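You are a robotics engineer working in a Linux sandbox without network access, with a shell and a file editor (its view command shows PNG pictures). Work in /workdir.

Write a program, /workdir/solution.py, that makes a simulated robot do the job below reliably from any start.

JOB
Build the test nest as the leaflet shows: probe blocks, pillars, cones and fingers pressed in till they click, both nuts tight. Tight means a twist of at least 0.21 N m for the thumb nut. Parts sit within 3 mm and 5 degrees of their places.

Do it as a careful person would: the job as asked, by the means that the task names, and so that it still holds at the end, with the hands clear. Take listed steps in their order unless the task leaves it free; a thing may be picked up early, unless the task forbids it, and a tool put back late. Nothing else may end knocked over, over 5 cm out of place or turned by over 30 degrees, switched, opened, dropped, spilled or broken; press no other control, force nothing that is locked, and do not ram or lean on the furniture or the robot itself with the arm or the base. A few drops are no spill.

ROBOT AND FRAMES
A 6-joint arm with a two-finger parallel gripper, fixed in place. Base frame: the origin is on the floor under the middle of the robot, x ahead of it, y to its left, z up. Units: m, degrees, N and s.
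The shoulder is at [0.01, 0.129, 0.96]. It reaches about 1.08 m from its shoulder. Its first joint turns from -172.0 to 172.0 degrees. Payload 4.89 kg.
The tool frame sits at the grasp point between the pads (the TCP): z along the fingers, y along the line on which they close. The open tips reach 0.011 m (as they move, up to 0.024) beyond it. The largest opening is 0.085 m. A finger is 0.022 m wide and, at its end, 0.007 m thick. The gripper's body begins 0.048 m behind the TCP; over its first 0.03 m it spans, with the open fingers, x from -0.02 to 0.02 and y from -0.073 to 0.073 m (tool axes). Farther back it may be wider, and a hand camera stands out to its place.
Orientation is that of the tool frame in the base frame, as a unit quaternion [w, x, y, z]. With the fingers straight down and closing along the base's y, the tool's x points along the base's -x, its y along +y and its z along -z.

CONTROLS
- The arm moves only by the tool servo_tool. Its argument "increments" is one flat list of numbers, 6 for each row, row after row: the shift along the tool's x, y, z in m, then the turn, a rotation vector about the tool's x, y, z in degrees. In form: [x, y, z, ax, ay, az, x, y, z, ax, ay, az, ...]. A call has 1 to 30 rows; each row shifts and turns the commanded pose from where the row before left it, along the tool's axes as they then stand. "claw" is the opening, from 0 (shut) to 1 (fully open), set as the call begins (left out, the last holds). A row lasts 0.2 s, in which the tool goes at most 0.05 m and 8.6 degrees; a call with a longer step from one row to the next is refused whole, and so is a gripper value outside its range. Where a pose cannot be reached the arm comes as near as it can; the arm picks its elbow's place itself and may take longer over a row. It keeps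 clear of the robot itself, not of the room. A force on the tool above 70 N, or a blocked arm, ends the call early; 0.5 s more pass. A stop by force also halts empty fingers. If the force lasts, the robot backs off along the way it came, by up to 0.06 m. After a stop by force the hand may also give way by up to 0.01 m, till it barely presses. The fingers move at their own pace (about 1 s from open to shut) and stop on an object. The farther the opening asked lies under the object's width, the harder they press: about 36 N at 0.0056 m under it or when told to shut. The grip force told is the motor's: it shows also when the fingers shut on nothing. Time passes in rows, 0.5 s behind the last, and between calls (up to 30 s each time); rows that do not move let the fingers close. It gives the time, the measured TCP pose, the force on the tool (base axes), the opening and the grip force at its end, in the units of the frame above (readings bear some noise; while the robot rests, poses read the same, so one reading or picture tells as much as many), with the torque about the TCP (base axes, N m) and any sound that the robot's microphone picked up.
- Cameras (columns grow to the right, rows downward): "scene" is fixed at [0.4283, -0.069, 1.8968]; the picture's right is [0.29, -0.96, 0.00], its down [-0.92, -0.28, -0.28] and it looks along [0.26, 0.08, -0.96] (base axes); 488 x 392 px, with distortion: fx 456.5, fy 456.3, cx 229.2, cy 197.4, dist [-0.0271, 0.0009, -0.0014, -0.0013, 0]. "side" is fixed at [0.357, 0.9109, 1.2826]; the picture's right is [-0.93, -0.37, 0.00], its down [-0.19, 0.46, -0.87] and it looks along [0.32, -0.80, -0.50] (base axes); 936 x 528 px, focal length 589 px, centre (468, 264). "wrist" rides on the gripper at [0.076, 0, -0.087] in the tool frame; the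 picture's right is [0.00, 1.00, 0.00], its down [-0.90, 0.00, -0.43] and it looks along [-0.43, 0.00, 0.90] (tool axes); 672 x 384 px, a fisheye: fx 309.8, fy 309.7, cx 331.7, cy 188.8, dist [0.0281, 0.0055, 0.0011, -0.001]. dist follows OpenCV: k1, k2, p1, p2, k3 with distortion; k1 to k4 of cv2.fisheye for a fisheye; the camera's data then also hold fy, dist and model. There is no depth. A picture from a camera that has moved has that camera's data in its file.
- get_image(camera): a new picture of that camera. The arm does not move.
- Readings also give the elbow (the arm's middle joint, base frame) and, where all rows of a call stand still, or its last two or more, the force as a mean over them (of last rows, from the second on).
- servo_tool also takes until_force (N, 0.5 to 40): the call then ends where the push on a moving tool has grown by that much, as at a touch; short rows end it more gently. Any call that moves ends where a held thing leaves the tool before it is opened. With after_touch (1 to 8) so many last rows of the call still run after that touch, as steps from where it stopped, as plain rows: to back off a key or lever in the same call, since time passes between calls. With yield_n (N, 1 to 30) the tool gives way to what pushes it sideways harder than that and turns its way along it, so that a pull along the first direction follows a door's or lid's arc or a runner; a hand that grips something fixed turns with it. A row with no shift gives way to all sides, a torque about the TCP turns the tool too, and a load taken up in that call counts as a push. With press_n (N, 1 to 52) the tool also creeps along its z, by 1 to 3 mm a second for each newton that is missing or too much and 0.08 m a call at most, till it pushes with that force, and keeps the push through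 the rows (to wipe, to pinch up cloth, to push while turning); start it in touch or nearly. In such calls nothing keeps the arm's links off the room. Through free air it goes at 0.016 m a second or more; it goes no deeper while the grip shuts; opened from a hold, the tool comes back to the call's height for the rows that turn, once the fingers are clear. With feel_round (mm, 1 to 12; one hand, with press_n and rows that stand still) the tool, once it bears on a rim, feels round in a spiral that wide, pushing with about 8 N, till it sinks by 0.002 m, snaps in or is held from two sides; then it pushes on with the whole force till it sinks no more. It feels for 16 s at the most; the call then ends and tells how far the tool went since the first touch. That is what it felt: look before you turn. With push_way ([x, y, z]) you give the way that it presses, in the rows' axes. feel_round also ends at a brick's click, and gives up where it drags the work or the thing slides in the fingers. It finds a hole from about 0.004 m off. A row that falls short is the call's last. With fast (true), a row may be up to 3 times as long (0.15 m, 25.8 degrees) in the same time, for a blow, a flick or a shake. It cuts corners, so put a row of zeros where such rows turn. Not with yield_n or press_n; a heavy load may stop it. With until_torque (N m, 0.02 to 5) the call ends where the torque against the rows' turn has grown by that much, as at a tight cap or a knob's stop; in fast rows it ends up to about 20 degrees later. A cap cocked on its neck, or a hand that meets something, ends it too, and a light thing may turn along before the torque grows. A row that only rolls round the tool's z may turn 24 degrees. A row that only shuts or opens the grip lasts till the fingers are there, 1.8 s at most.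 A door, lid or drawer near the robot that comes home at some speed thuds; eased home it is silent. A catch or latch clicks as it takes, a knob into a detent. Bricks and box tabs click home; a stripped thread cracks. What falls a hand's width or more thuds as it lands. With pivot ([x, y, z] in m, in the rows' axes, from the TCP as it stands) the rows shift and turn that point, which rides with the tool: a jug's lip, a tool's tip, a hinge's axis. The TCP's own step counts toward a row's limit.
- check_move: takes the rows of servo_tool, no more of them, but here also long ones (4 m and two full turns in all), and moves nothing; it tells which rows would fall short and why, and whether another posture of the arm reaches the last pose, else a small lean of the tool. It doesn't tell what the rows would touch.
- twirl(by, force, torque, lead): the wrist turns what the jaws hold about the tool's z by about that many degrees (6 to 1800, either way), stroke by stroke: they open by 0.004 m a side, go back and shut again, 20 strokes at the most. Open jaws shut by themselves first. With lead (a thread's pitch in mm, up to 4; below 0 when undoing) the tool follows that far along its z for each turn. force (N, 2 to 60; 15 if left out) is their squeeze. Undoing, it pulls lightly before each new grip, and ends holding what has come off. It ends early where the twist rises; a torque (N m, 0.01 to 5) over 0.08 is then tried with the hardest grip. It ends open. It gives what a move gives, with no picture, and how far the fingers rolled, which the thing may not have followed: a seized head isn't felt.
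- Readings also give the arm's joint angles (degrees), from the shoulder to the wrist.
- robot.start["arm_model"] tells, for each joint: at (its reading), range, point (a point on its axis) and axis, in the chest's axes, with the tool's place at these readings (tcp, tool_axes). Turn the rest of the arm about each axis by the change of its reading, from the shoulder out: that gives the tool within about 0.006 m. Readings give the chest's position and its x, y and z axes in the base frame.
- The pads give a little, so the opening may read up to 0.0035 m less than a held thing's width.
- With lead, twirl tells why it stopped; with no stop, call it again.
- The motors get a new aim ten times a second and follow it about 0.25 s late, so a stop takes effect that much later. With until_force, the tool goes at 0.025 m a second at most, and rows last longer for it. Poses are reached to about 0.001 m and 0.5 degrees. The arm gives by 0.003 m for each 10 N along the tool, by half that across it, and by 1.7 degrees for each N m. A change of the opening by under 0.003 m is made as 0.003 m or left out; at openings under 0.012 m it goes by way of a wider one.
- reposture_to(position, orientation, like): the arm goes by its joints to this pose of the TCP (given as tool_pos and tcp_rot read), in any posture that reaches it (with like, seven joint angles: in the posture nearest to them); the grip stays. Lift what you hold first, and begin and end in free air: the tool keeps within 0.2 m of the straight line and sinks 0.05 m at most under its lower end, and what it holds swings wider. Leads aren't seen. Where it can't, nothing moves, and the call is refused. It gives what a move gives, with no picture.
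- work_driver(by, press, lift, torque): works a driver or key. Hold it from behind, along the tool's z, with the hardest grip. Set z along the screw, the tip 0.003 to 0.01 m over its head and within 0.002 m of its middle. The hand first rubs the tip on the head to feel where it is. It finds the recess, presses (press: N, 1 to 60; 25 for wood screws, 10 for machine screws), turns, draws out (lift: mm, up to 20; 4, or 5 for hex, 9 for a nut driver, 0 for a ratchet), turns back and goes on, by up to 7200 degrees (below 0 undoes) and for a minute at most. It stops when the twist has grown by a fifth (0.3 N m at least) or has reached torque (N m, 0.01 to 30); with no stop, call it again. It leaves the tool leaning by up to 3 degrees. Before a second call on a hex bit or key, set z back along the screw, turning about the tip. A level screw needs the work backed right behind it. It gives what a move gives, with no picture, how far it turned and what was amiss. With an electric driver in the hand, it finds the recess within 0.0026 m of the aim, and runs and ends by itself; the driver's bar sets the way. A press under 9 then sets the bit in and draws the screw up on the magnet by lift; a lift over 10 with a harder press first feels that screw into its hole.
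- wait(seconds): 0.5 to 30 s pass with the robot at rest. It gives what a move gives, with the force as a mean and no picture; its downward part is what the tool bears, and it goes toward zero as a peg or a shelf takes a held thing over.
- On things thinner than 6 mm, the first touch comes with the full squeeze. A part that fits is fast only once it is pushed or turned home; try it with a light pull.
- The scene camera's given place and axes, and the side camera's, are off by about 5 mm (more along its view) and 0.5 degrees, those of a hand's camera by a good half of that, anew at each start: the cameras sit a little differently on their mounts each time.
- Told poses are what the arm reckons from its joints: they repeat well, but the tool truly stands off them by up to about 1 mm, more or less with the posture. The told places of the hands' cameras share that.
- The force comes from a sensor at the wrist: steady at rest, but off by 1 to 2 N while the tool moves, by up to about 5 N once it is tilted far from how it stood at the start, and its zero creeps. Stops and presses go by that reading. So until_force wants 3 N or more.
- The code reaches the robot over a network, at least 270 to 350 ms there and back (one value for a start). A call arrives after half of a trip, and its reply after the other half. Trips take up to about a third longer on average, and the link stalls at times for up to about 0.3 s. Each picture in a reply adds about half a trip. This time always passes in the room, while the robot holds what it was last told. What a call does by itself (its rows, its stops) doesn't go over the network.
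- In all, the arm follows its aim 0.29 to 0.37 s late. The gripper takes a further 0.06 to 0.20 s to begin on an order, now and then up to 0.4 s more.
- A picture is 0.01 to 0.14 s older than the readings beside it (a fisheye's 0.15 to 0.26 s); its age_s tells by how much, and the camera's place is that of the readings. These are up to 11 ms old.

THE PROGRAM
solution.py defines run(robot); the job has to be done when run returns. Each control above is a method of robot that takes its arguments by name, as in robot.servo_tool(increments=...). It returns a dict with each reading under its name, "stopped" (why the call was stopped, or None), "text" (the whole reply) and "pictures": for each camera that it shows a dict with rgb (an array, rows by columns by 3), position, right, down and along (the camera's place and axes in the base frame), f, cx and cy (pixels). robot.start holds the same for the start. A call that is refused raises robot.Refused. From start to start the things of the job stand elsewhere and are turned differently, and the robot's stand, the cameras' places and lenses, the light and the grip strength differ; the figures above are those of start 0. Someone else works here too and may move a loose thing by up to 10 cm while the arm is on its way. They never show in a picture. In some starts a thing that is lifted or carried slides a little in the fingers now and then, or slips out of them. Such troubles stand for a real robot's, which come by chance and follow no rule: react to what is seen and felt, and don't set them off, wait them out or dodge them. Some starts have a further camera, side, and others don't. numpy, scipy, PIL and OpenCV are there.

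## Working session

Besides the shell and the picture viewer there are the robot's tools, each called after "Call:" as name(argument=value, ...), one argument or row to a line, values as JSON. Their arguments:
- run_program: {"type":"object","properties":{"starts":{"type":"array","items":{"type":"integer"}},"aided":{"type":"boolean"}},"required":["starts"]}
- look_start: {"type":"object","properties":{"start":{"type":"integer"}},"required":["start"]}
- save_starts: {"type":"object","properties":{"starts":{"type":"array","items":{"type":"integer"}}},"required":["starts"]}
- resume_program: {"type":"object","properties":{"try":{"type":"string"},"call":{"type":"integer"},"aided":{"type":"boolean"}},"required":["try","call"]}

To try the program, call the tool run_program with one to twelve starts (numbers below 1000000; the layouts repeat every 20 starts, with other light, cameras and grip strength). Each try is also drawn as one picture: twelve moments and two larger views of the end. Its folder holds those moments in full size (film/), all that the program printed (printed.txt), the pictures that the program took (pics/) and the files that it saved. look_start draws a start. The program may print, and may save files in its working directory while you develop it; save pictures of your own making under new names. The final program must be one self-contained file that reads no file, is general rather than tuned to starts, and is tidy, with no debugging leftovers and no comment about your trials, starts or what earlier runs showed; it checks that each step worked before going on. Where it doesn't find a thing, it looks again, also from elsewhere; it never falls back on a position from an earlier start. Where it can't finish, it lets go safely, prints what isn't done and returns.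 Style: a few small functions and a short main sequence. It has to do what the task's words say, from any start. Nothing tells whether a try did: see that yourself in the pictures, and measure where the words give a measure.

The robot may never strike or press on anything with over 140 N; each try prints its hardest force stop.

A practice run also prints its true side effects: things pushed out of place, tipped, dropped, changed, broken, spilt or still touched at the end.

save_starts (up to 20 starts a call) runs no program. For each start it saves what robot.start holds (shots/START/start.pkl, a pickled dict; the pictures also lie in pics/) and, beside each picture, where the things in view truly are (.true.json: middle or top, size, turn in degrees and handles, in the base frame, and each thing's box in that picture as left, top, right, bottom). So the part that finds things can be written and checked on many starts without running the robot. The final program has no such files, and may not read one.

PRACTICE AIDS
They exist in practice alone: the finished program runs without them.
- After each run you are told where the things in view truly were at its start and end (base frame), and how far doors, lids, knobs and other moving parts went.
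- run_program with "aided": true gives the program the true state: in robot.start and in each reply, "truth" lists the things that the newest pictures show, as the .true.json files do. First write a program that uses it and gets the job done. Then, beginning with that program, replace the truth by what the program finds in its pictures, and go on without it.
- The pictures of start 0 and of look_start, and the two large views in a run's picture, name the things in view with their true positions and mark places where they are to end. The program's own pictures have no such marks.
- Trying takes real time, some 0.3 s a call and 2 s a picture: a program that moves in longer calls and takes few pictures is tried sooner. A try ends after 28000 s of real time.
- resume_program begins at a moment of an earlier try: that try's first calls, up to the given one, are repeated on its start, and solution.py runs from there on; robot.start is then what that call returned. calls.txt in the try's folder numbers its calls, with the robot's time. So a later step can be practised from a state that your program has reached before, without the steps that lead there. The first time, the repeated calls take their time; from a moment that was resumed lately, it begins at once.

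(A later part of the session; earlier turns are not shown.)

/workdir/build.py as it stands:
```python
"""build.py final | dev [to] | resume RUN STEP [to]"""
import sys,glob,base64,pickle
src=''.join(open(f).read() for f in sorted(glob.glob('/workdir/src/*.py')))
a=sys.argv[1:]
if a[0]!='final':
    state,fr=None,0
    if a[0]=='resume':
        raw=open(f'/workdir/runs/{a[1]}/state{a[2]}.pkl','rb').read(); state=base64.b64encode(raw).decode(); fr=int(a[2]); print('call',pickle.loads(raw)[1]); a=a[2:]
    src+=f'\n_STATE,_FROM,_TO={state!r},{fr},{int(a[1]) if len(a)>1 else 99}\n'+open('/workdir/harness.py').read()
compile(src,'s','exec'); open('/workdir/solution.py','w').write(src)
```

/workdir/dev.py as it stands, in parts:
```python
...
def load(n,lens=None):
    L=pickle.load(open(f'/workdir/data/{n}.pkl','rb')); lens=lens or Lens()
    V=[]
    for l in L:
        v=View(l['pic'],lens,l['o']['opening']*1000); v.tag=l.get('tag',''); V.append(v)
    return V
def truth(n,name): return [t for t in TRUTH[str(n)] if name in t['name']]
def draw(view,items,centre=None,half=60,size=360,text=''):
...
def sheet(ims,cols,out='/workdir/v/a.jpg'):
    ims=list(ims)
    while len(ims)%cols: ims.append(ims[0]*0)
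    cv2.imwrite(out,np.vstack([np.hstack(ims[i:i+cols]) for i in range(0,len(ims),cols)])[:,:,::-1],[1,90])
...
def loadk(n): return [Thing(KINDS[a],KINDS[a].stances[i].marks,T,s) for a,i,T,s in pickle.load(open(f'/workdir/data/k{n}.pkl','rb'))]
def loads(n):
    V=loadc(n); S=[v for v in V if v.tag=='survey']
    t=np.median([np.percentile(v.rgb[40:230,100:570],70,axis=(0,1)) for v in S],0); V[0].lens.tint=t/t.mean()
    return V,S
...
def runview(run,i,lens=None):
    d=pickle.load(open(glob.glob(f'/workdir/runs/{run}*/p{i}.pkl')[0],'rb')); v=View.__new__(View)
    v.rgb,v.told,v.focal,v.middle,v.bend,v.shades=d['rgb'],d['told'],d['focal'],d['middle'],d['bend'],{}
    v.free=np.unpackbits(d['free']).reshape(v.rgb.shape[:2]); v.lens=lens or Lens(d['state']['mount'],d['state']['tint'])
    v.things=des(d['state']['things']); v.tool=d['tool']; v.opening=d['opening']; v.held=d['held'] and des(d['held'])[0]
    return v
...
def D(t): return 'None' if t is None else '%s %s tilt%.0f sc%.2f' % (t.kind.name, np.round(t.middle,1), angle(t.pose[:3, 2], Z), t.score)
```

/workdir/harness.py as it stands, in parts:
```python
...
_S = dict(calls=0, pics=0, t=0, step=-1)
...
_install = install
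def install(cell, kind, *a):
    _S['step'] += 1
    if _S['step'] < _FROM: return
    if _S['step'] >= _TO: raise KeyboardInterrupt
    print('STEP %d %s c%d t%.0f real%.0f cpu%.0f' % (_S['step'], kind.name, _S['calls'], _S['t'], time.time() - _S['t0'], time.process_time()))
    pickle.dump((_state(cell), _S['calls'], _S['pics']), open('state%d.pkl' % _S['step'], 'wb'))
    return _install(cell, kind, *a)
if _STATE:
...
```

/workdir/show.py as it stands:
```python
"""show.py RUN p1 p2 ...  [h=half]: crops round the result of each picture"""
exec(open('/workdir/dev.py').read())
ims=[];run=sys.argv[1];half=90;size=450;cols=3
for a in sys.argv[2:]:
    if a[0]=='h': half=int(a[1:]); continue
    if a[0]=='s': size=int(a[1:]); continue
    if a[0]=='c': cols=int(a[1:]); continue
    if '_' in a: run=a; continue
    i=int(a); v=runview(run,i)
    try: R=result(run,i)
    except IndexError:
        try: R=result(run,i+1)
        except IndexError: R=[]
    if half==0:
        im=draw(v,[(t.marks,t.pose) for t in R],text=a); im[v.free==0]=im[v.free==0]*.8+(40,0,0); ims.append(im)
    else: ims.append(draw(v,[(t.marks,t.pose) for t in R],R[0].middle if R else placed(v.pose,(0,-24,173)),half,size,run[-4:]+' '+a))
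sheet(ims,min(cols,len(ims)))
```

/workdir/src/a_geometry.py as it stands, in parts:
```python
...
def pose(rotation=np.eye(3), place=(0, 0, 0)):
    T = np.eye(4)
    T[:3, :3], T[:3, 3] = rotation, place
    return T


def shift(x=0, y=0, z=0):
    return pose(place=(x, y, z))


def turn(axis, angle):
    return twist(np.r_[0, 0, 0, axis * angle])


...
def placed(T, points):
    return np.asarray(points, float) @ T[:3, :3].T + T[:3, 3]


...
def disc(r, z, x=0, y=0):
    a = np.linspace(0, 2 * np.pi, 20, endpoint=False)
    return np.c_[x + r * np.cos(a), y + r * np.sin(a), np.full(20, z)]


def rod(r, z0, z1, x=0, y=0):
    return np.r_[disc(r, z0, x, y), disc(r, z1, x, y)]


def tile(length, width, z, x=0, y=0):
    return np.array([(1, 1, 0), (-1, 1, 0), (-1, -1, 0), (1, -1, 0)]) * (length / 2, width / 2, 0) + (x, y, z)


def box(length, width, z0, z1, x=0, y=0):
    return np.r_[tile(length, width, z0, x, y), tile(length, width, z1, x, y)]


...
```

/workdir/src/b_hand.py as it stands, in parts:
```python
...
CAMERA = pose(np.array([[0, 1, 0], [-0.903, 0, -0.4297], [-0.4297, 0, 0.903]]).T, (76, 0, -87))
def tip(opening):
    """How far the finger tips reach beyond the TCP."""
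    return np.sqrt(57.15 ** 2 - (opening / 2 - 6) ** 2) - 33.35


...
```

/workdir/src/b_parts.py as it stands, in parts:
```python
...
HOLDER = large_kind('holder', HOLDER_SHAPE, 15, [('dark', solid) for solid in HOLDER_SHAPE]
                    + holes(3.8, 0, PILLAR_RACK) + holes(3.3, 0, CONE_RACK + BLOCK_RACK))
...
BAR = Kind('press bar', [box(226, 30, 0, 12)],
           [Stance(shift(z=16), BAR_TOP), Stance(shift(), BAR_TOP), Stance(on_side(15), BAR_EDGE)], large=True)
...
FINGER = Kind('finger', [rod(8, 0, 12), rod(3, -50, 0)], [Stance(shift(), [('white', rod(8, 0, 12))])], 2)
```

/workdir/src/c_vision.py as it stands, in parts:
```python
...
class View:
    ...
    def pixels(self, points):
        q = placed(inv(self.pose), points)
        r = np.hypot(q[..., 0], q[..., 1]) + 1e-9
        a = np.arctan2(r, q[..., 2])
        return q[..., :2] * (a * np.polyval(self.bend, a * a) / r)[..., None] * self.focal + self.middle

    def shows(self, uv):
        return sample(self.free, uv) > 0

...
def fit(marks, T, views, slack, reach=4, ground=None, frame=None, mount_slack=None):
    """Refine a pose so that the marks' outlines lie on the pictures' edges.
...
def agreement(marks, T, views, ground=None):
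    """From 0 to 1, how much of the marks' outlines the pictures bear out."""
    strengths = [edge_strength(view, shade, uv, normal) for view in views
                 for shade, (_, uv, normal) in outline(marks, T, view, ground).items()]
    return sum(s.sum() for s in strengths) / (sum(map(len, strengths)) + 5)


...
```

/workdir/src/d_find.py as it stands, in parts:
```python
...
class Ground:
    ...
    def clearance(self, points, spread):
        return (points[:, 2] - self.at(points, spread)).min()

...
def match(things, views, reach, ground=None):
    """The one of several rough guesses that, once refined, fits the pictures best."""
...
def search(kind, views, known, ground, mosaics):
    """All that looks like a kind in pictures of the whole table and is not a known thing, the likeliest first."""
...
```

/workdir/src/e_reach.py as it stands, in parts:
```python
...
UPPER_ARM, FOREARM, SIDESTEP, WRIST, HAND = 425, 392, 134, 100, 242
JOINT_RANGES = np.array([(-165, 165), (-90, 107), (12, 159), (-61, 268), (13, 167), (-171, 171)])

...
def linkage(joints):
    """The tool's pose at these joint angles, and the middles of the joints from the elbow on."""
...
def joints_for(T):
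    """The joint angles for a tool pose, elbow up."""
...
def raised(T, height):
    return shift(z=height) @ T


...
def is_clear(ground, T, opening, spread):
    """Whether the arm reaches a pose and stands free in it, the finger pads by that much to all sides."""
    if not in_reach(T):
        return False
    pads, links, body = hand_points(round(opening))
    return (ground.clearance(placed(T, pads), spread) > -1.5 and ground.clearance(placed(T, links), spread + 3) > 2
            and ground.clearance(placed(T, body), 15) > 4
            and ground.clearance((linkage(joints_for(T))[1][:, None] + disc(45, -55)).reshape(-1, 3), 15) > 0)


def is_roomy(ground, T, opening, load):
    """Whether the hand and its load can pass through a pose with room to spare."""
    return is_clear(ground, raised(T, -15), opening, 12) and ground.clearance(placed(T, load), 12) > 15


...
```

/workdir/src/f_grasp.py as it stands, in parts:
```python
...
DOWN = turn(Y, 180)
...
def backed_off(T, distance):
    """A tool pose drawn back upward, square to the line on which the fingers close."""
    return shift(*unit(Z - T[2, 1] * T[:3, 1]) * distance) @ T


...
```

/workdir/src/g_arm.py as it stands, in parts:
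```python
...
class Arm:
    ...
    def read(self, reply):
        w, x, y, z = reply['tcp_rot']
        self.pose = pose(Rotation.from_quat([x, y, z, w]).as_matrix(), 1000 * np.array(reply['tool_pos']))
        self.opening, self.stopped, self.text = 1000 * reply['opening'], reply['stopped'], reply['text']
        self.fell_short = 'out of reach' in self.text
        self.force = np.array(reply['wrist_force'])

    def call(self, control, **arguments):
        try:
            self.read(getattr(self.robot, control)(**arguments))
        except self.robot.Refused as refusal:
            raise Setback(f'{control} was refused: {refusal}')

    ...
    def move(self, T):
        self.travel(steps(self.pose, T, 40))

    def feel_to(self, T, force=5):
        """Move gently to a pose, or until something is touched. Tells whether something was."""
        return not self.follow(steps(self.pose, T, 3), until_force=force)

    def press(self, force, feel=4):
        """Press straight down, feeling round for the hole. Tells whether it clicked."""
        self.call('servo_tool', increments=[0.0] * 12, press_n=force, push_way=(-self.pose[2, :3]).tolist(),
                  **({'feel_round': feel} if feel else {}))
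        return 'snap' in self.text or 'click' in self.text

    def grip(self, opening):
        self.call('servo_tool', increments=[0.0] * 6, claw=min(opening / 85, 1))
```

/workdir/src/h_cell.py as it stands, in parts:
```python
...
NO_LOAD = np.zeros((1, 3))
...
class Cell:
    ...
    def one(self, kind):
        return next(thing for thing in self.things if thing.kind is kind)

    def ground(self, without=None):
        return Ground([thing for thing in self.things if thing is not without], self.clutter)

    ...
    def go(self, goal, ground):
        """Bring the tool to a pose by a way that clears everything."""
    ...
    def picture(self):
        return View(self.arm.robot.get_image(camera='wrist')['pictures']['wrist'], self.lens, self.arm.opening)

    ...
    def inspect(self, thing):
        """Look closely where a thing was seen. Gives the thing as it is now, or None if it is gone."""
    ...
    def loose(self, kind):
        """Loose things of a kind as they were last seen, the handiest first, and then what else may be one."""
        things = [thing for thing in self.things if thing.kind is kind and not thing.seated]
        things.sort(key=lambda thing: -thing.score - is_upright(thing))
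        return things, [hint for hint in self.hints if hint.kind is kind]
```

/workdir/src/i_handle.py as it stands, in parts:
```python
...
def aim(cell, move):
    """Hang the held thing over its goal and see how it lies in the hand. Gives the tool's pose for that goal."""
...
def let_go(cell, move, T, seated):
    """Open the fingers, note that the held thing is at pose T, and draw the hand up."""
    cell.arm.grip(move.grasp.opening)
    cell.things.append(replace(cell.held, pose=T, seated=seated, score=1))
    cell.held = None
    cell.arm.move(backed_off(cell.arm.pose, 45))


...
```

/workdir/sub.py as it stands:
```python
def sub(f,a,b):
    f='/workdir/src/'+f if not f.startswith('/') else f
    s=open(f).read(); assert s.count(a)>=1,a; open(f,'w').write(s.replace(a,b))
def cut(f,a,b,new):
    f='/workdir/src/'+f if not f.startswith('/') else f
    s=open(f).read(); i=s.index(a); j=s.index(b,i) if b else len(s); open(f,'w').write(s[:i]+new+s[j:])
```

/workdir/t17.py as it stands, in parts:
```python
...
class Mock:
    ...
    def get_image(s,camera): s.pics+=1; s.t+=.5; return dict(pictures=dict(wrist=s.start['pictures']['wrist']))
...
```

View /workdir/runs/012_start34/film.png

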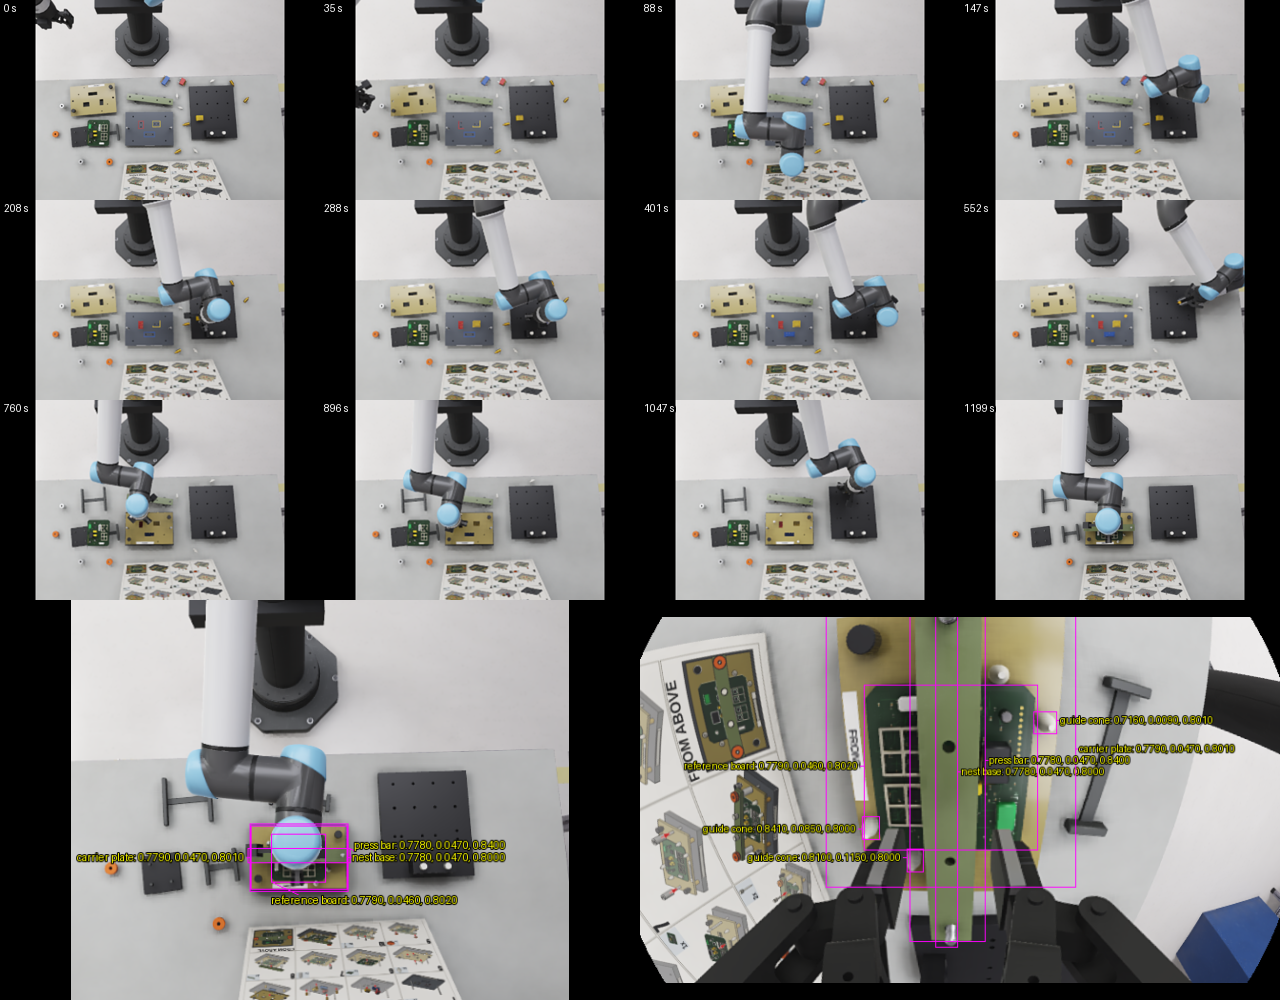

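```bash
cd /workdir; cat > an.py <<'EOF'
"""an.py RUNPREFIX: anomalies only"""
import sys,re,glob
for f in sorted(glob.glob(f'/workdir/runs/{sys.argv[1]}*/out.txt')):
    out=[];st='S';seen=False;pic=0;moves=0
    for l in open(f):
        l=l.rstrip()
        if l.startswith('STEP'): st=l.split()[1]; continue
        m=re.search(r' p(\d+) ',l)
        if m and not l.startswith('   '): pic=m.group(1)
        c=re.match(r'   [.-] (c\d+)',l); tag=f'{st}/p{pic}'
        if l.startswith('  move'): moves+=1
        if l.startswith('END'): out.append(l+f' moves{moves}')
        elif l.startswith('  survey') and st!='S': out.append(tag+' SURVEY')
        elif l.startswith('  inspect'):
            if l.endswith('None'): out.append(tag+' lost '+l[l.index(' ',11):-8])
            else:
                a,b=[list(map(float,x.split())) for x in re.findall(r'\[(.*?)\]',l)]
                d=sum((x-y)**2 for x,y in zip(a,b))**.5
                if d>15 or float(l[-4:])<.6: out.append(tag+' moved%.0f '%d+l[l.index('->')+3:])
        elif l.startswith('  aim'):
            a=list(map(float,re.search(r'\[(.*?)\]',l).group(1).split()))
            if sum(x*x for x in a[:3])>9 or abs(a[4])>4: out.append(tag+' '+l[l.index('held'):l.index(' T ')])
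        elif c:
            if "'press_n': 2" in l and 'heard' not in l: out.append(f'{tag} {c.group(1)} noclick '+''.join(re.findall(r'first touch: (\[.*?\])',l)))
            for k in re.findall(r'leant on something, up to \d+ N|blocked \(.*?\)|out of reach|left the tool|heard: (?!snap)[^|]*|force on the tool (?!changed)[^|;]*|gave up[^|;]*|slid[^|;]*|drag[^|;]*',l)[:1]: out.append(f'{tag} {c.group(1)} {k}')
        elif not l.startswith(' '): out.append(tag+' >> '+l[:110])
    print('==',f.split('/')[-2],'; '.join(out[:int(sys.argv[2]) if len(sys.argv)>2 else 30]+out[-1:]*(len(out)>30)))
EOF
python an.py 012
```

```text
== 012_start21 6/p74 held [-1.2  2.9 -0.   0.  -0.  -0.1] sc0.07>0.76; 12/p113 held [ 0.3 -1.4 -5.1 -0.   0.  -0. ] sc0.35>0.43; 14/p116 c547 left the tool; 14/p116 >> the arm was stopped on its way: stopped in row 4: the held thing left the tool; the commanded pose is now the ; 15/p119 c567 left the tool; 15/p119 >> the arm was stopped on its way: stopped in row 3: the held thing left the tool; the commanded pose is now the ; END step 16 t1299 real1829 cpu82 end moves32
== 012_start25 2/p43 c146 left the tool; 2/p45 moved99 blue block [696.  276.3 776. ] tilt0 yaw91 sc0.92; 2/p45 >> the arm was stopped on its way: stopped in row 4: the held thing left the tool; the commanded pose is now the ; 2/p48 c165 noclick [-0.0004, -0.0008, -0.0027]; 4/p64 c251 noclick ; 4/p64 c251 left the tool; 4/p66 moved62 pillar [833.9 -70.9 752.5] tilt0 yaw-0 sc0.84; 4/p66 >> the pillar has slipped out; 4/p69 c272 noclick [-0.0002, -0.0011, -0.0008]; 4/p70 c277 noclick [-0.0001, 0.0016, -0.0008]; 4/p71 c282 noclick [-0.0009, -0.0007, -0.0005]; 4/p72 >> the pillar did not click; 4/p75 c303 noclick [-0.0008, -0.0012, -0.0005]; 4/p76 c308 noclick [-0.0006, -0.0013, -0.0006];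 4/p77 c313 noclick [-0.0001, 0.0014, -0.0004]; 4/p78 >> the pillar did not click; 4/p81 c334 noclick [-0.0002, -0.0009, -0.0003]; 4/p82 c339 noclick [-0.0005, 0.001, -0.0003]; 4/p83 c344 noclick [0.0, 0.0009, -0.0003]; 4/p84 >> the pillar did not click; 4/p87 c365 noclick [-0.0005, -0.0002, -0.0006]; 4/p88 c370 noclick [-0.0002, 0.0015, -0.0006]; 4/p89 c375 noclick [-0.0001, 0.0009, -0.0005]; 4/p90 >> the pillar did not click; 4/p93 c396 noclick [-0.0012, -0.001, -0.0005]; 4/p94 c401 noclick [-0.0005, -0.0001, -0.0005]; 4/p95 c406 noclick [-0.0006, 0.0008, -0.0005]; 4/p96 >> the pillar did not click; 4/p99 c427 noclick [-0.0001, 0.0014, -0.0003]; 4/p100 c432 noclick [-0.0005, -0.0008, -0.0006]; END step 4 t1121 real1689 cpu62 Setback('gave up') moves18
== 012_start34 3/p44 c150 blocked (forearm on something outside); 3/p44 c151 blocked (forearm on something outside); 6/p64 c261 left the tool; 6/p66 moved50 pillar [847.6 222.  746.8] tilt90 yaw-69 sc0.80; 6/p66 >> the arm was stopped on its way: stopped in row 7: the held thing left the tool; the commanded pose is now the ; 9/p90 c394 noclick [-0.0038, 0.0015, -0.002]; 9/p91 held [-0.3 -1.3 -2.9 -0.   0.   0. ] sc0.11>0.43; 15/p115 c534 left the tool; 15/p115 >> the arm was stopped on its way: stopped in row 3: the held thing left the tool; the commanded pose is now the ; END step 16 t1199 real1716 cpu78 end moves30
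== 012_start36 1/p35 c103 leant on something, up to 52 N; 1/p35 c104 leant on something, up to 9 N; 8/p80 held [ 0.   3.   0.2  0.1 -0.   0. ] sc0.13>0.32; 14/p113 c538 left the tool; 14/p113 >> the arm was stopped on its way: stopped in row 3: the held thing left the tool; the commanded pose is now the ; 15/p116 c558 left the tool; 15/p116 >> the arm was stopped on its way: stopped in row 3: the held thing left the tool; the commanded pose is now the ; END step 16 t1277 real1727 cpu73 end moves31
```

```bash
cd /workdir; export OMP_NUM_THREADS=1 OPENBLAS_NUM_THREADS=1
cat > e1.py <<'EOF'
from sub import *
sub('e_reach.py','''            and ground.clearance((linkage(joints_for(T))[1][:, None] + disc(45, -55)).reshape(-1, 3), 15) > 0)''',
'''            and ground.clearance((linkage(joints_for(T))[1][:, None] + JOINT_SHELLS).reshape(-1, 3), 25) > 0)''')
sub('e_reach.py','''JOINT_RANGES =''','''JOINT_SHELLS = np.array([np.r_[disc(45, -depth), disc(20, -depth)] for depth in (100, 95, 80, 70)])
JOINT_RANGES =''')
sub('i_handle.py','cell.arm.move(backed_off(cell.arm.pose, 45))','cell.arm.move(backed_off(cell.arm.pose, max(move.rise, 45)))')
sub('/workdir/harness.py',"""    if _S['step'] >= _TO: raise KeyboardInterrupt
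""","")
sub('/workdir/harness.py',"""    return _install(cell, kind, *a)""","""    if _S['step'] >= _TO: raise KeyboardInterrupt
    return _install(cell, kind, *a)""")
sub('/workdir/harness.py',"""def _install_dummy""","") if 0 else 0
sub('/workdir/build.py',"+open('/workdir/harness.py').read()","+(open('/workdir/extra.py').read() if EXTRA else '')+open('/workdir/harness.py').read()")
sub('/workdir/build.py',"a=sys.argv[1:]","a=[x for x in sys.argv[1:] if x!='x']; EXTRA='x' in sys.argv")
EOF
python e1.py
python - <<'EOF'
exec(open('/workdir/dev.py').read())
st,c,p=pickle.load(open('/workdir/runs/012_start34/state15.pkl','rb'))
B=[t for t in st['things'] if t[0]=='base'][0][2]
st['things']=[(a,i,B@shift(z=73),1,True) if a=='press bar' else (a,i,T,s,se) for a,i,T,s,se in st['things']]
pickle.dump((st,550,p),open('/workdir/runs/012_start34/state16.pkl','wb'))
print([(a,T[:3,3].round(1)) for a,i,T,s,se in st['things'] if a in('finger','thumb nut')])
EOF
cat > extra.py <<'EOF'
def screw_on(cell, move):
    arm = cell.arm
    T = aim(cell, move)
    arm.move(raised(T, move.rise - 10))
    arm.feel_to(raised(T, 5), 4)
    cell.picture()
    if move.goal[0, 3] > 0:
        arm.press(8)
        for i in range(2):
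            arm.call('servo_tool', increments=[0, 0, 0, 0, 0, 10.0] * 9, press_n=6)
    for i in range(6):
        arm.call('twirl', by=720 if i == 0 else 1800, force=20, torque=0.35, lead=1.25)
        cell.picture()
        if arm.pose[2, 3] - T[2, 3] < 1: break
    let_go(cell, move, move.host.pose @ move.goal, True)
    return True

_next_move = next_move
def next_move(cell, kind, host, seat):
    if kind is not FINGER: return _next_move(cell, kind, host, seat)
    arm = cell.arm; arm.grip(0)
    f = cell.inspect(cell.loose(FINGER)[0][0]); H = cell.one(HOLDER).pose; g = cell.ground()
    def side(target, d):
        for yaw in (0, 30, -30):
            T = shift(*target) @ turn(Z, yaw) @ turn(Y, -70) @ turn(Z, 180 * 0 + 90) @ turn(X, 180) @ shift(z=-d) @ turn(X, -8) @ inv(CAMERA)
            for fl in (0, 180):
                U = T @ CAMERA @ turn(Z, fl) @ inv(CAMERA)
                if is_roomy(g, U, arm.opening, NO_LOAD):
                    cell.go(U, g); cell.picture(); return
    side(f.middle, 170)
    T = shift(*f.middle) @ turn(Z, 0) @ DOWN @ shift(z=-tip(16) + 4)
    arm.grip(28); cell.go(raised(T, 40), g); arm.feel_to(T); arm.grip(0); cell.picture()
    for i in range(4):
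        arm.move(raised(arm.pose, 20)); cell.picture()
    arm.robot.get_image(camera='scene')
    try: arm.robot.get_image(camera='side')
    except Exception: pass
    raise KeyboardInterrupt
EOF
python build.py resume 012_start34 16 x
```

```text
[('thumb nut', array([ 793. , -407. ,  740.6])), ('thumb nut', array([ 929. , -146.1,  741.5])), ('finger', array([810.1, 387.6, 806.6])), ('finger', array([810.2, 331.5, 806.4]))]
call 550
```

Call:
resume_program(
  try="012_start34",
  call=550,
)

```text
start 34: the program ran to its end; ended at 1560 s after 68 calls; force stops 0; side effects: nest finger0 is still touched; picture: runs/013_start34/film.png
truly, at the start (base frame, m): nest base middle [0.778, 0.047, 0.8], turned 89.0 degrees; carrier plate middle [0.629, -0.224, 0.771], turned -86.0 degrees; reference board middle [0.792, -0.199, 0.763], turned 178.0 degrees; spacer sleeve middle [0.66, -0.369, 0.76], turned 31.0 degrees; spacer sleeve middle [0.923, -0.274, 0.76], turned 93.0 degrees; press bar middle [0.636, 0.053, 0.762], turned -99.0 degrees; red probe block middle [0.55, 0.218, 0.75], turned 61.0 degrees; blue probe block middle [0.541, 0.134, 0.749], turned -36.0 degrees; yellow probe block middle [0.735, 0.29, 0.767], turned -90.0 degrees; support pillar middle [0.564, 0.47, 0.747], turned 27.0 degrees; support pillar middle [0.648, 0.535, 0.747], turned 135.0 degrees; support pillar middle [0.762, 0.226, 0.747], turned -79.0 degrees; support pillar middle [0.891, 0.179, 0.747], turned -63.0 degrees; guide cone middle [0.548, 0.37, 0.746], turned -64.0 degrees; guide cone middle [0.621, 0.189, 0.746], turned 179.0 degrees; guide cone middle [0.68, 0.201, 0.746], turned 70.0 degrees
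truly, at the end (base frame, m): nest base middle [0.778, 0.047, 0.8], turned 89.0 degrees; carrier plate middle [0.779, 0.047, 0.801], turned 89.0 degrees; reference board middle [0.779, 0.046, 0.802], turned 89.0 degrees; spacer sleeve middle [0.776, -0.052, 0.814], turned 80.0 degrees; spacer sleeve middle [0.78, 0.145, 0.814], turned -177.0 degrees; press bar middle [0.778, 0.047, 0.84], turned -91.0 degrees; support pillar middle [0.722, 0.126, 0.769], turned 151.0 degrees; support pillar middle [0.719, -0.03, 0.769], turned -159.0 degrees; support pillar middle [0.834, -0.032, 0.769], turned 167.0 degrees; guide cone middle [0.841, 0.085, 0.8], turned -52.0 degrees; guide cone middle [0.81, 0.115, 0.8], turned -168.0 degrees; guide cone middle [0.716, 0.008, 0.801], turned -81.0 degrees; guide cone middle [0.747, -0.022, 0.8], turned -160.0 degrees; thumb nut middle [0.78, 0.145, 0.854], turned 10.0 degrees; thumb nut middle [0.776, -0.051, 0.855], turned -4.0 degrees; push finger middle [0.811, 0.388, 0.867], turned -90.0 degrees
step 18 end
```

```bash
cd /workdir; python lg.py 013 -v | grep -v "^ \. " | cut -c1-330; ls runs/013_start34/pics | tail -8
```

```text
== 013_start34
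STEP 16 thumb nut c550 t0 real0 cpu1
 - c551 t1201 n1 {claw: 0.0} p[777.8 46.2 903.8] F[0.0, -2.2, -0.2] M[0.34, -0.01, -0.01] o0.0 | HIT stopped far: 82 N | stops so far: 2
 - c552 t1205 n12 p[ 824.2 -359.2 815.5] F[0.2, 0.8, 1.5] M[0.0, 0.01, -0.02] o0.0 | 
 - c554 t1207 n5 p[ 756.2 -361.8 816.6] F[0.4, 0.2, 0.9] M[0.07, 0.05, -0.03] o0.0 | 
 inspect p2 thumb nut [ 793.1 -406.5 746.5] tilt4 yaw-2 sc0.91 -> thumb nut [ 792.9 -406.7 746.2] tilt0 yaw-3 sc0.91
 move thumb nut screw_on goal [-97.6 -0. 85. ] up1.0 w30 worth0.71 short0.0 spread5 pick tilt0 cam-0.0 slant0 at [ 792.9 -406.7 765.8]
 - c556 t1210 n1 {claw: (37.0)} p[ 756.2 -361.7 816.5] F[0.2, 0.0, 0.7] M[0.08, 0.02, -0.01] o36.6 | 
 - c557 t1213 n7 p[ 792.9 -406.6 798. ] F[-0.3, -1.1, 0.7] M[0.17, -0.04, 0.0] o36.6 
 - c558 t1216 n11 {until_force: 5} p[ 792.7 -406.6 766.1] F[0.8, -1.6, 0.9] M[0.26, 0.11, 0.0] o36.6 
 - c559 t1218 n1 {claw: 0.0} p[ 792.7 -406.6 766.6] F[0.8, -2.3, 1.2] M[0.32, 0.04, 0.0] o29.6 | 
 - c560 t1219 n2 p[ 793.1 -406.6 810.4] F[1.1, -0.6, -0.5] M[0.1, 0.14, -0.02] o29.6 
 - c561 t1223 n13 p[776.9 -51.1 899.2] F[0.2, -1.8, 0.3] M[0.27, 0.01, 0.0] o29.6 
 aim p3 held [ 0.5 0.8 2.5 -0.2 0.1 -0. ] sc0.06>0.51 T [776.2 -51.2 872.4]
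 - c563 t1224 n1 p[776. -51.3 889.7] F[0.2, -1.2, 0.3] M[0.19, 0.02, 0.0] o29.6 
 - c564 t1226 n5 {until_force: 4} p[775.4 -51. 879.6] F[-0.3, -1.4, 0.8] M[0.26, -0.03, 0.02] o29.6 r 5: TOUCH |
 - c566 t1279 n0 {by: 720, force: 20, torque: 0.35, lead: 1.25} p[776.4 -50.8 877.5] F[0.0, -2.0, -0.1] M[0.3, -0.02, -0.01] o44.4 | | fingers rolled: 720.0 | strokes: 6
 - c568 t1348 n0 {by: 1800, force: 20, torque: 0.35, lead: 1.25} p[775.8 -51.1 872.8] F[0.4, -1.0, -0.6] M[0.15, 0.04, 0.0] o44.8 | | fingers rolled: 1060.0 | strokes: 7
 - c570 t1350 n1 {claw: (37.0)} p[775.8 -51.1 872.8] F[0.4, -1.2, -0.6] M[0.18, 0.06, 0.0] o36.6 | 
 - c571 t1351 n2 p[775.5 -50.2 918.5] F[-0.4, -1.1, -0.3] M[0.17, -0.05, -0.02] o36.6 
STEP 17 thumb nut c571 t1351 real499 cpu3
 - c572 t1353 n1 {claw: 0.0} p[775.5 -50.3 918.4] F[-0.2, -0.9, -0.3] M[0.15, -0.03, -0.02] o0.0 | 
 - c573 t1356 n8 p[ 873.2 -131. 816.1] F[0.0, -0.3, 0.1] M[0.05, 0.0, 0.01] o0.0 | 
 - c575 t1358 n4 p[ 898.5 -195. 816.3] F[0.0, -0.1, 0.3] M[0.02, 0.0, 0.01] o0.0 | 
 inspect p8 thumb nut [ 929.4 -146.2 747.5] tilt4 yaw-0 sc0.89 -> thumb nut [ 929.3 -146.8 746.4] tilt0 yaw1 sc0.92
 move thumb nut screw_on goal [97.6 0. 85. ] up1.0 w30 worth0.71 short0.0 spread5 pick tilt0 cam-0.0 slant0 at [ 929.3 -146.8 766. ]
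 - c577 t1361 n1 {claw: (37.0)} p[ 898.5 -195. 816.3] F[0.2, -0.1, 0.1] M[0.02, 0.03, 0.0] o36.6 | 
 - c578 t1368 n26 p[ 928.9 -146.4 798.4] F[0.4, -1.4, -0.2] M[0.21, 0.04, -0.01] o36.6 
 - c579 t1371 n11 {until_force: 5} p[ 929.2 -146.5 765.9] F[0.2, -0.7, 1.0] M[0.12, 0.02, 0.0] o36.6 
 - c580 t1372 n1 {claw: 0.0} p[ 929.2 -146.4 766. ] F[-0.1, -0.8, 1.1] M[0.15, -0.02, 0.01] o29.6 | 
 - c581 t1374 n2 p[ 929. -146.3 810.7] F[0.5, -0.8, -0.1] M[0.13, 0.06, -0.01] o29.6 
 - c582 t1377 n10 p[780.5 144. 899.3] F[-0.2, -2.0, 0.0] M[0.29, -0.05, 0.0] o29.6 
 aim p9 held [ 0.2 0. 2.3 -0. 0.1 -0. ] sc0.14>0.44 T [780.5 143.9 871.6]
 - c584 t1379 n1 p[780.6 143.8 888.7] F[1.1, -1.1, -0.3] M[0.17, 0.14, 0.01] o29.6 
 - c585 t1381 n5 {until_force: 4} p[780.3 144.3 884.4] F[-0.3, -0.1, -0.2] M[0.22, 0.02, -0.01] o29.6 r 4: TOUCH |
 - c587 t1388 n2 {press_n: 8, feel_round: 4} p[780.4 145. 878.3] F[-0.5, -1.3, 1.4] M[0.15, 0.09, -0.1] o29.2 r 2: SANK | went: [0.0004, 0.0004, -0.0005] | | r 2: SANK
 - c588 t1390 n9 {press_n: 6} p[780.2 145.1 877.8] F[0.0, -0.2, 4.7] M[0.05, 0.17, 0.02] o28.9 
 - c589 t1393 n9 {press_n: 6} p[780.4 145.2 877.2] F[-0.6, -1.7, 4.3] M[0.23, 0.01, 0.04] o28.1 
 - c590 t1455 n0 {by: 720, force: 20, torque: 0.35, lead: 1.25} p[780.6 145.2 875.7] F[0.4, -1.1, 0.3] M[0.19, 0.06, 0.0] o41.4 | | fingers rolled: 720.0 | strokes: 6
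 - c592 t1523 n0 {by: 1800, force: 20, torque: 0.35, lead: 1.25} p[780.1 145.1 872. ] F[0.0, -0.4, 0.2] M[0.06, -0.02, 0.0] o41.4 | | fingers rolled: 1060.0 | strokes: 7
 - c594 t1525 n1 {claw: (37.0)} p[780.1 145.1 872. ] F[-0.4, -0.4, 0.5] M[0.07, -0.06, 0.0] o36.6 | 
 - c595 t1526 n2 p[778.8 146. 917.5] F[-0.1, -1.6, 0.1] M[0.23, -0.01, -0.01] o36.6 
STEP 18 finger c595 t1526 real1045 cpu6
 - c596 t1528 n1 {claw: 0.0} p[778.9 145.9 917.4] F[-0.3, -1.5, -0.1] M[0.22, -0.06, -0.01] o0.0 | 
 - c597 t1529 n1 {claw: 0.0} p[778.9 145.9 917.3] F[-0.3, -1.4, -0.3] M[0.22, -0.05, -0.01] o0.0 | 
 - c598 t1532 n7 p[755.6 368.6 881.4] F[0.6, -1.5, -0.2] M[0.21, 0.07, 0.06] o0.0 | 
 - c600 t1534 n4 p[813.1 329. 882. ] F[-0.2, -1.3, -0.3] M[0.19, -0.04, 0.03] o0.0 | 
 inspect p14 finger [810.2 387. 812.6] tilt6 yaw0 sc0.87 -> finger [810.9 387. 809.7] tilt0 yaw-0 sc0.95
 - c602 t1540 n21 p[766.1 386.4 875.3] F[-1.2, 1.9, 1.0] M[-0.1, -0.02, -0.22] o0.0 | 
 - c604 t1542 n1 {claw: 28.0} p[766.2 386.3 875.3] F[-1.5, 2.2, 0.7] M[-0.12, -0.07, -0.26] o28.1 | 
 - c605 t1546 n14 p[810.3 387.6 869.8] F[0.7, -0.8, 0.2] M[0.12, 0.11, 0.0] o28.1 
 - c606 t1550 n14 {until_force: 5} p[810.2 387.9 829.7] F[-0.7, -1.3, 1.5] M[0.19, -0.05, 0.01] o28.1 
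 - c607 t1552 n1 {claw: 0.0} p[810.6 387.4 830.4] F[0.0, -2.5, 4.6] M[0.16, 0.05, 0.0] o14.8 | 
 - c609 t1553 n1 p[811. 387.6 849.2] F[-1.4, -0.4, 0.5] M[0.11, 0.04, -0.01] o14.8 
 - c611 t1555 n1 p[810.4 387.8 868.9] F[-0.4, -0.6, -0.2] M[0.1, -0.05, -0.01] o14.8 
 - c613 t1557 n1 p[810.4 387.8 889.3] F[0.4, -0.8, 0.0] M[0.12, 0.05, -0.02] o14.8 
 - c615 t1558 n1 p[810.5 387.8 909. ] F[-0.1, -1.3, 0.8] M[0.19, -0.02, -0.01] o14.8 
END step 18 t1558 real1095 cpu7 end
675_wrist.json
675_wrist.png
677_wrist.json
677_wrist.png
678_scene.json
678_scene.png
679_side.json
679_side.png
```

```bash
cd /workdir; python - <<'EOF'
exec(open('/workdir/dev.py').read())
ims=[]
for i,c,h in ((4,(776,-51,855),70),(12,(780,145,855),70),(15,(810.5,387.5,808),60),(16,(810.5,387.5,808),60),(18,(810.5,387.5,830),90),(20,(810.5,387.5,865),90)):
    ims.append(draw(runview('013_start34',i),[],c,h,340,str(i)))
import json
for n in ('side','scene'):
    f=glob.glob(f'/workdir/runs/013_start34/pics/67*_{n}.png')[0]; j=json.load(open(f[:-3]+'json')); im=cv2.imread(f)[:,:,::-1]
    d=np.array([.8105,.3878,.865])-j['position']; u=j['cx']+j['f']*(d@j['right'])/(d@j['along']); v=j['cy']+j['f']*(d@j['down'])/(d@j['along'])
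    print(n,u,v,(d@j['along'])/j['f']*1000,j['along']); u,v=int(u),int(v); ims.append(cv2.resize(np.pad(im,((50,50),(50,50),(0,0)))[v:v+100,u:u+100],(340,340),interpolation=cv2.INTER_CUBIC))
sheet(ims,4)
EOF
```

```text
side 359.4947435222416 192.05897136410238 1.8017106852336966 [0.5646, 0.7678, -0.303]
scene 379.79691728789317 265.11219466839174 2.205275884665793 [-0.174, 0.0052, -0.9847]
```

View /workdir/v/a.jpg

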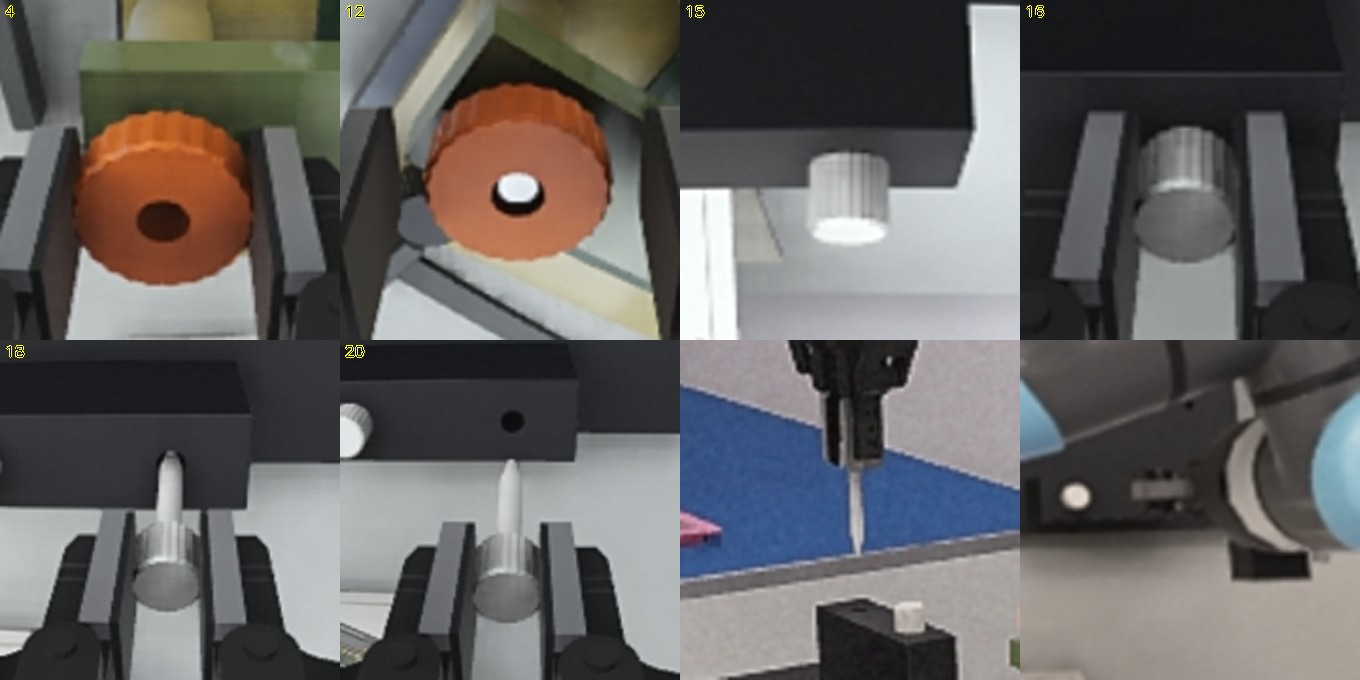

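```bash
cd /workdir; export OMP_NUM_THREADS=1 OPENBLAS_NUM_THREADS=1; python - <<'EOF'
exec(open('/workdir/dev.py').read())
R='013_start34'; V={i:runview(R,i) for i in range(1,21)}
H=[t for t in V[15].things if t.kind is HOLDER][0]
T0=shift(810.6,387.2,805)
best=[]
for r in (7,7.5,8):
  for h in (12,13,14,15,16):
    m=[('white',rod(r,0,h))]; T=fit(m,T0,[V[13],V[14],V[15]],(3,3,4,0,0,0),4); best.append((round(float(agreement(m,T,[V[13],V[14],V[15]])),2),r,h,T[:3,3].round(1).tolist()))
print(sorted(best)[-4:]); print('in holder',placed(inv(H.pose),sorted(best)[-1][3]))
m=[('hole',disc(3.2,0))]; T=fit(m,shift(810.6,387.2,805),[V[19],V[20]],(1,1,8,0,0,0),6); print('hole',T[:3,3],agreement(m,T,[V[19],V[20]]))
ims=[]
F=[('white',rod(7.5,0,14)),('white',np.r_[rod(2.8,-40,0),disc(1,-48)])]
for i in (15,20):
    ims.append(draw(V[i],[(F,shift(810.6,387.2,805.5+(78.6 if i==20 else 0))),([('dark',box(100,30,0,50,0,107))],H.pose)],(810.5,387.5,808 if i==15 else 860),75,450))
for h in (10,11,12,13,14):
    m=[('orange',rod(15,0,h)),('hole',disc(4.2,h))]; T=fit(m,shift(929.3,-146.8,740),[V[7],V[8]],(2,2,1,0,0,0),3)
    U=fit(m,shift(780.2,145,848),[V[12]],(.3,.3,4,0,0,0),4); print(h,T[:3,3],agreement(m,T,[V[7],V[8]]),U[:3,3],agreement(m,U,[V[12]]))
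m=[('orange',rod(15,0,12))]
for i in (3,4,5,6,9,10,11,12):
    x,y=(776,-51.1) if i<7 else (780.3,144.8); U=fit(m,shift(x,y,V[i].tool[2,3]-25),[V[i]],(.3,.3,4,0,0,0),6); print(i,V[i].tool[:3,3],U[:3,3],agreement(m,U,[V[i]]))
ims.append(draw(V[12],[(m,U)],(780,145,855),75,450))
sheet(ims,3)
EOF
```

```text
[(0.86, 7.5, 12, [810.7, 387.0, 807.3]), (0.87, 7, 14, [810.9, 386.8, 806.3]), (0.88, 7, 13, [810.9, 386.8, 807.2]), (0.88, 7.5, 13, [810.6, 387.0, 807.2])]
in holder [-27.72 105.44  52.2 ]
hole [810.65 387.01 806.91] 0.61263585
10 [ 929.21 -146.71  741.95] 0.9236445 [780.31 144.82 851.18] 0.5235632
11 [ 929.25 -146.76  741.29] 0.92459226 [780.32 144.82 850.1 ] 0.45141336
12 [ 929.27 -146.77  740.51] 0.92271346 [780.33 144.81 849.02] 0.41983092
13 [ 929.29 -146.8   739.81] 0.9218065 [780.34 144.81 848.08] 0.40960342
14 [ 929.28 -146.78  739.15] 0.91935503 [780.33 144.83 847.1 ] 0.38982794
3 [776.9 -51.1 899.2] [776.01 -51.17 876.43] 0.38002518
4 [775.4 -51.  879.6] [776.   -51.16 855.61] 0.45529047
5 [776.4 -50.8 877.5] [775.96 -51.31 852.84] 0.5334553
6 [775.8 -51.1 872.8] [776.   -51.13 848.97] 0.40912256
9 [780.5 144.  899.3] [780.31 144.79 875.91] 0.41143215
10 [780.3 144.3 884.4] [780.31 144.76 860.54] 0.45456022
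11 [780.6 145.2 875.7] [780.32 144.65 852.2 ] 0.46382445
12 [780.1 145.1 872. ] [780.44 144.6  848.84] 0.52663857
```

View /workdir/v/a.jpg

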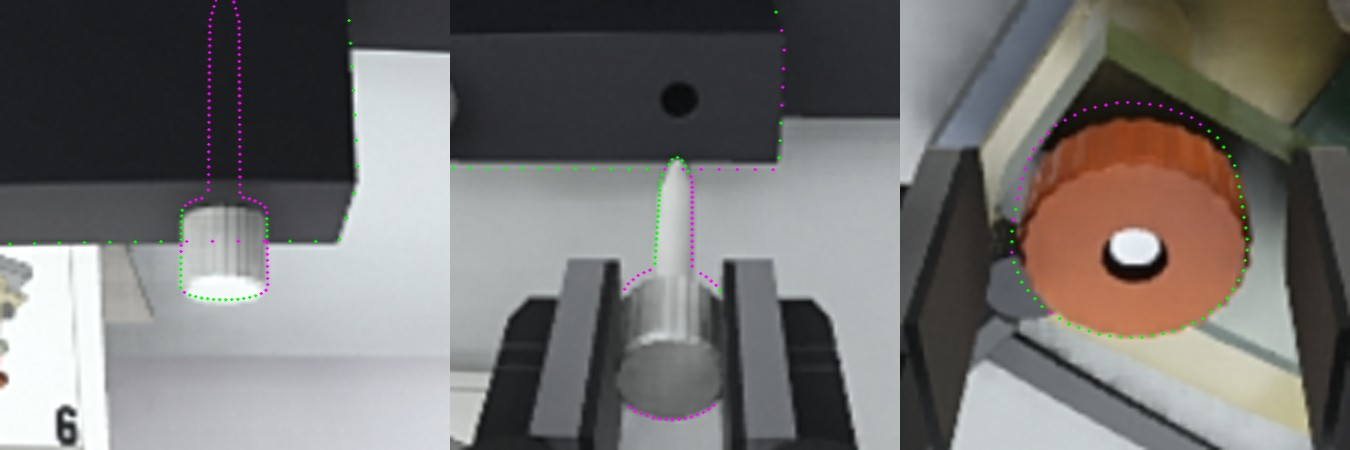

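```bash
cd /workdir; export OMP_NUM_THREADS=1 OPENBLAS_NUM_THREADS=1; python lg.py 012_start25 2 2 | cut -c1-170; python show.py h45 s340 c4 012_start25 44 45 65 66
```

```text
== 012_start25
STEP 2 blue block c118 t252 real355 cpu37
 inspect p40 blue block [562.4 503.4 748.3] tilt90 yaw125 sc1.02 -> blue block [561.8 502.8 748.6] tilt90 yaw125 sc0.94
 move blue block set_down goal [-5. 30. 0.] up1.0 w46 worth0.86 short0.0 spread5 pick tilt40 cam-0.6 slant50 at [554.7 513.1 763.5]
 - c127 t275 n1 {claw: 0.0} p[554.7 513.5 764.1] F[-1.4, -1.6, 4.0] o46.0 
 aim p41 held [ 0. 1.1 -0.4 -0.3 0. -0. ] sc0.52>0.89 T [668.8 315.8 778.3]
 - c133 t290 n5 {until_force: 4} p[669.5 315.9 780.8] F[-2.3, 0.3, 2.4] o46.0 r 5: TOUCH 
 inspect p43 blue block [684.3 315.8 765.5] tilt0 yaw90 sc1.00 -> blue block [683.1 316.5 765.8] tilt0 yaw90 sc0.95
 move blue block press_in goal [ 0. -28. 0.] up1.0 w46 worth1.00 short0.0 spread5 pick tilt0 cam0.0 slant0 at [683.1 316.5 779. ]
 - c144 t315 n1 {claw: 0.0} p[683.6 316.1 778.9] F[-0.5, -2.5, 0.6] o46.0 
 - c146 t318 n15 p[707. 181.8 898.2] F[0.1, 0.3, -0.8] o16.8 r 4: the held thing left the tool 
 inspect p45 blue block [706.5 181.7 748. ] tilt0 yaw91 sc0.95 -> blue block [696. 276.3 776. ] tilt0 yaw91 sc0.92
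the arm was stopped on its way: r 4: the held thing left the tool
 inspect p47 blue block [696. 276.3 776. ] tilt0 yaw91 sc0.92 -> blue block [696.1 276.2 776.5] tilt0 yaw91 sc0.94
 move blue block press_in goal [ 0. -28. 0.] up1.0 w46 worth1.00 short0.0 spread5 pick tilt0 cam0.0 slant0 at [696.1 276.2 789.7]
 - c160 t346 n1 {claw: 0.0} p[696.7 276.1 790.3] F[0.2, 0.3, -0.3] o46.0 
 aim p48 held [-0. 0. -0.5 -0. -0. 0. ] sc0.66>0.67 T [689.2 25. 785.3]
 - c165 t363 n2 {press_n: 25, feel_round: 4} p[688.5 23.3 790.7] F[0.4, -0.7, 0.3] o46.0 r 2: SANK | went: [-0.0004, -0.0008, -0.0027] | r 2: SANK
 aim p49 held [ 0. -0.1 -0.5 -0. -0. 0. ] sc0.64>0.65 T [689.2 25. 785.3]
 - c170 t371 n2 {press_n: 25, feel_round: 4} p[689. 24. 786.2] F[0.3, -0.2, 0.3] o46.0 r 2: SANK | went: [-0.0001, -0.0003, -0.0087] | heard: snap | r 2: SANK
END step 4 t1121 real1689 cpu62 Setback(gave up)
```

View /workdir/v/a.jpg

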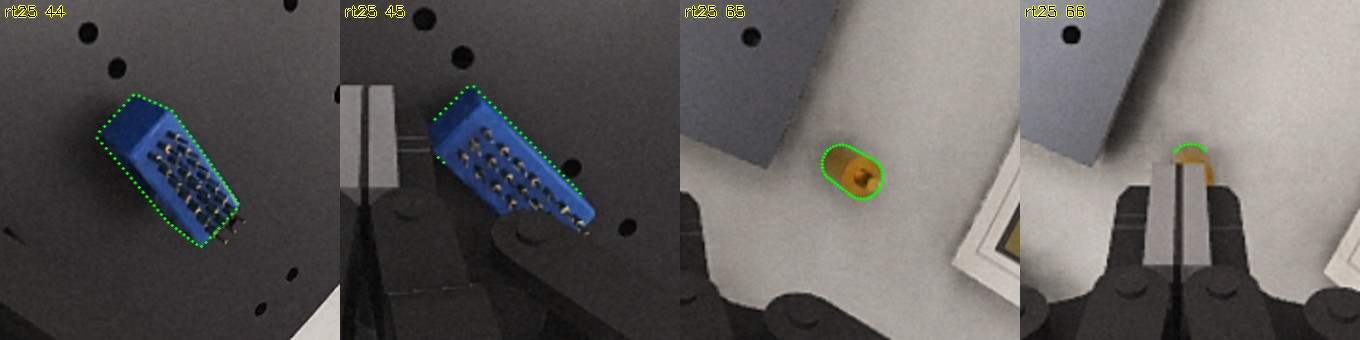

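```bash
cd /workdir; export OMP_NUM_THREADS=1 OPENBLAS_NUM_THREADS=1; python - <<'EOF'
exec(open('/workdir/dev.py').read())
ims=[]
for n in (18,13,2,11,19,5):
    V,S=loads(n); K=loadk(n+100); t=truth(n,'bar')[0]; c=1000*np.array(t['middle']) if 'middle' in t else None
    print(n,t,[D(k) for k in K if k.kind is BAR])
    vs=sorted([v for v in V if v.shows(v.pixels(c+tile(60,160,0))).all()],key=lambda v:norm(v.pose[:3,3]-c))
    for v in vs[:2]: ims.append(draw(v,[],c,150,340,str(n)))
sheet(ims,4)
EOF
```

```text
18 {'name': 'press bar', 'centre': [0.408, 0.042, 0.755], 'size': [0.226, 0.03, 0.012], 'yaw': 92.0, 'tilt': 90, 'foot_top_z': [0.74, 0.77]} ['press bar [408.1  41.4 754.9] tilt90 sc0.68']Traceback (most recent call last):
  File "<stdin>", line 6, in <module>
TypeError: unsupported operand type(s) for +: 'NoneType' and 'float'
```

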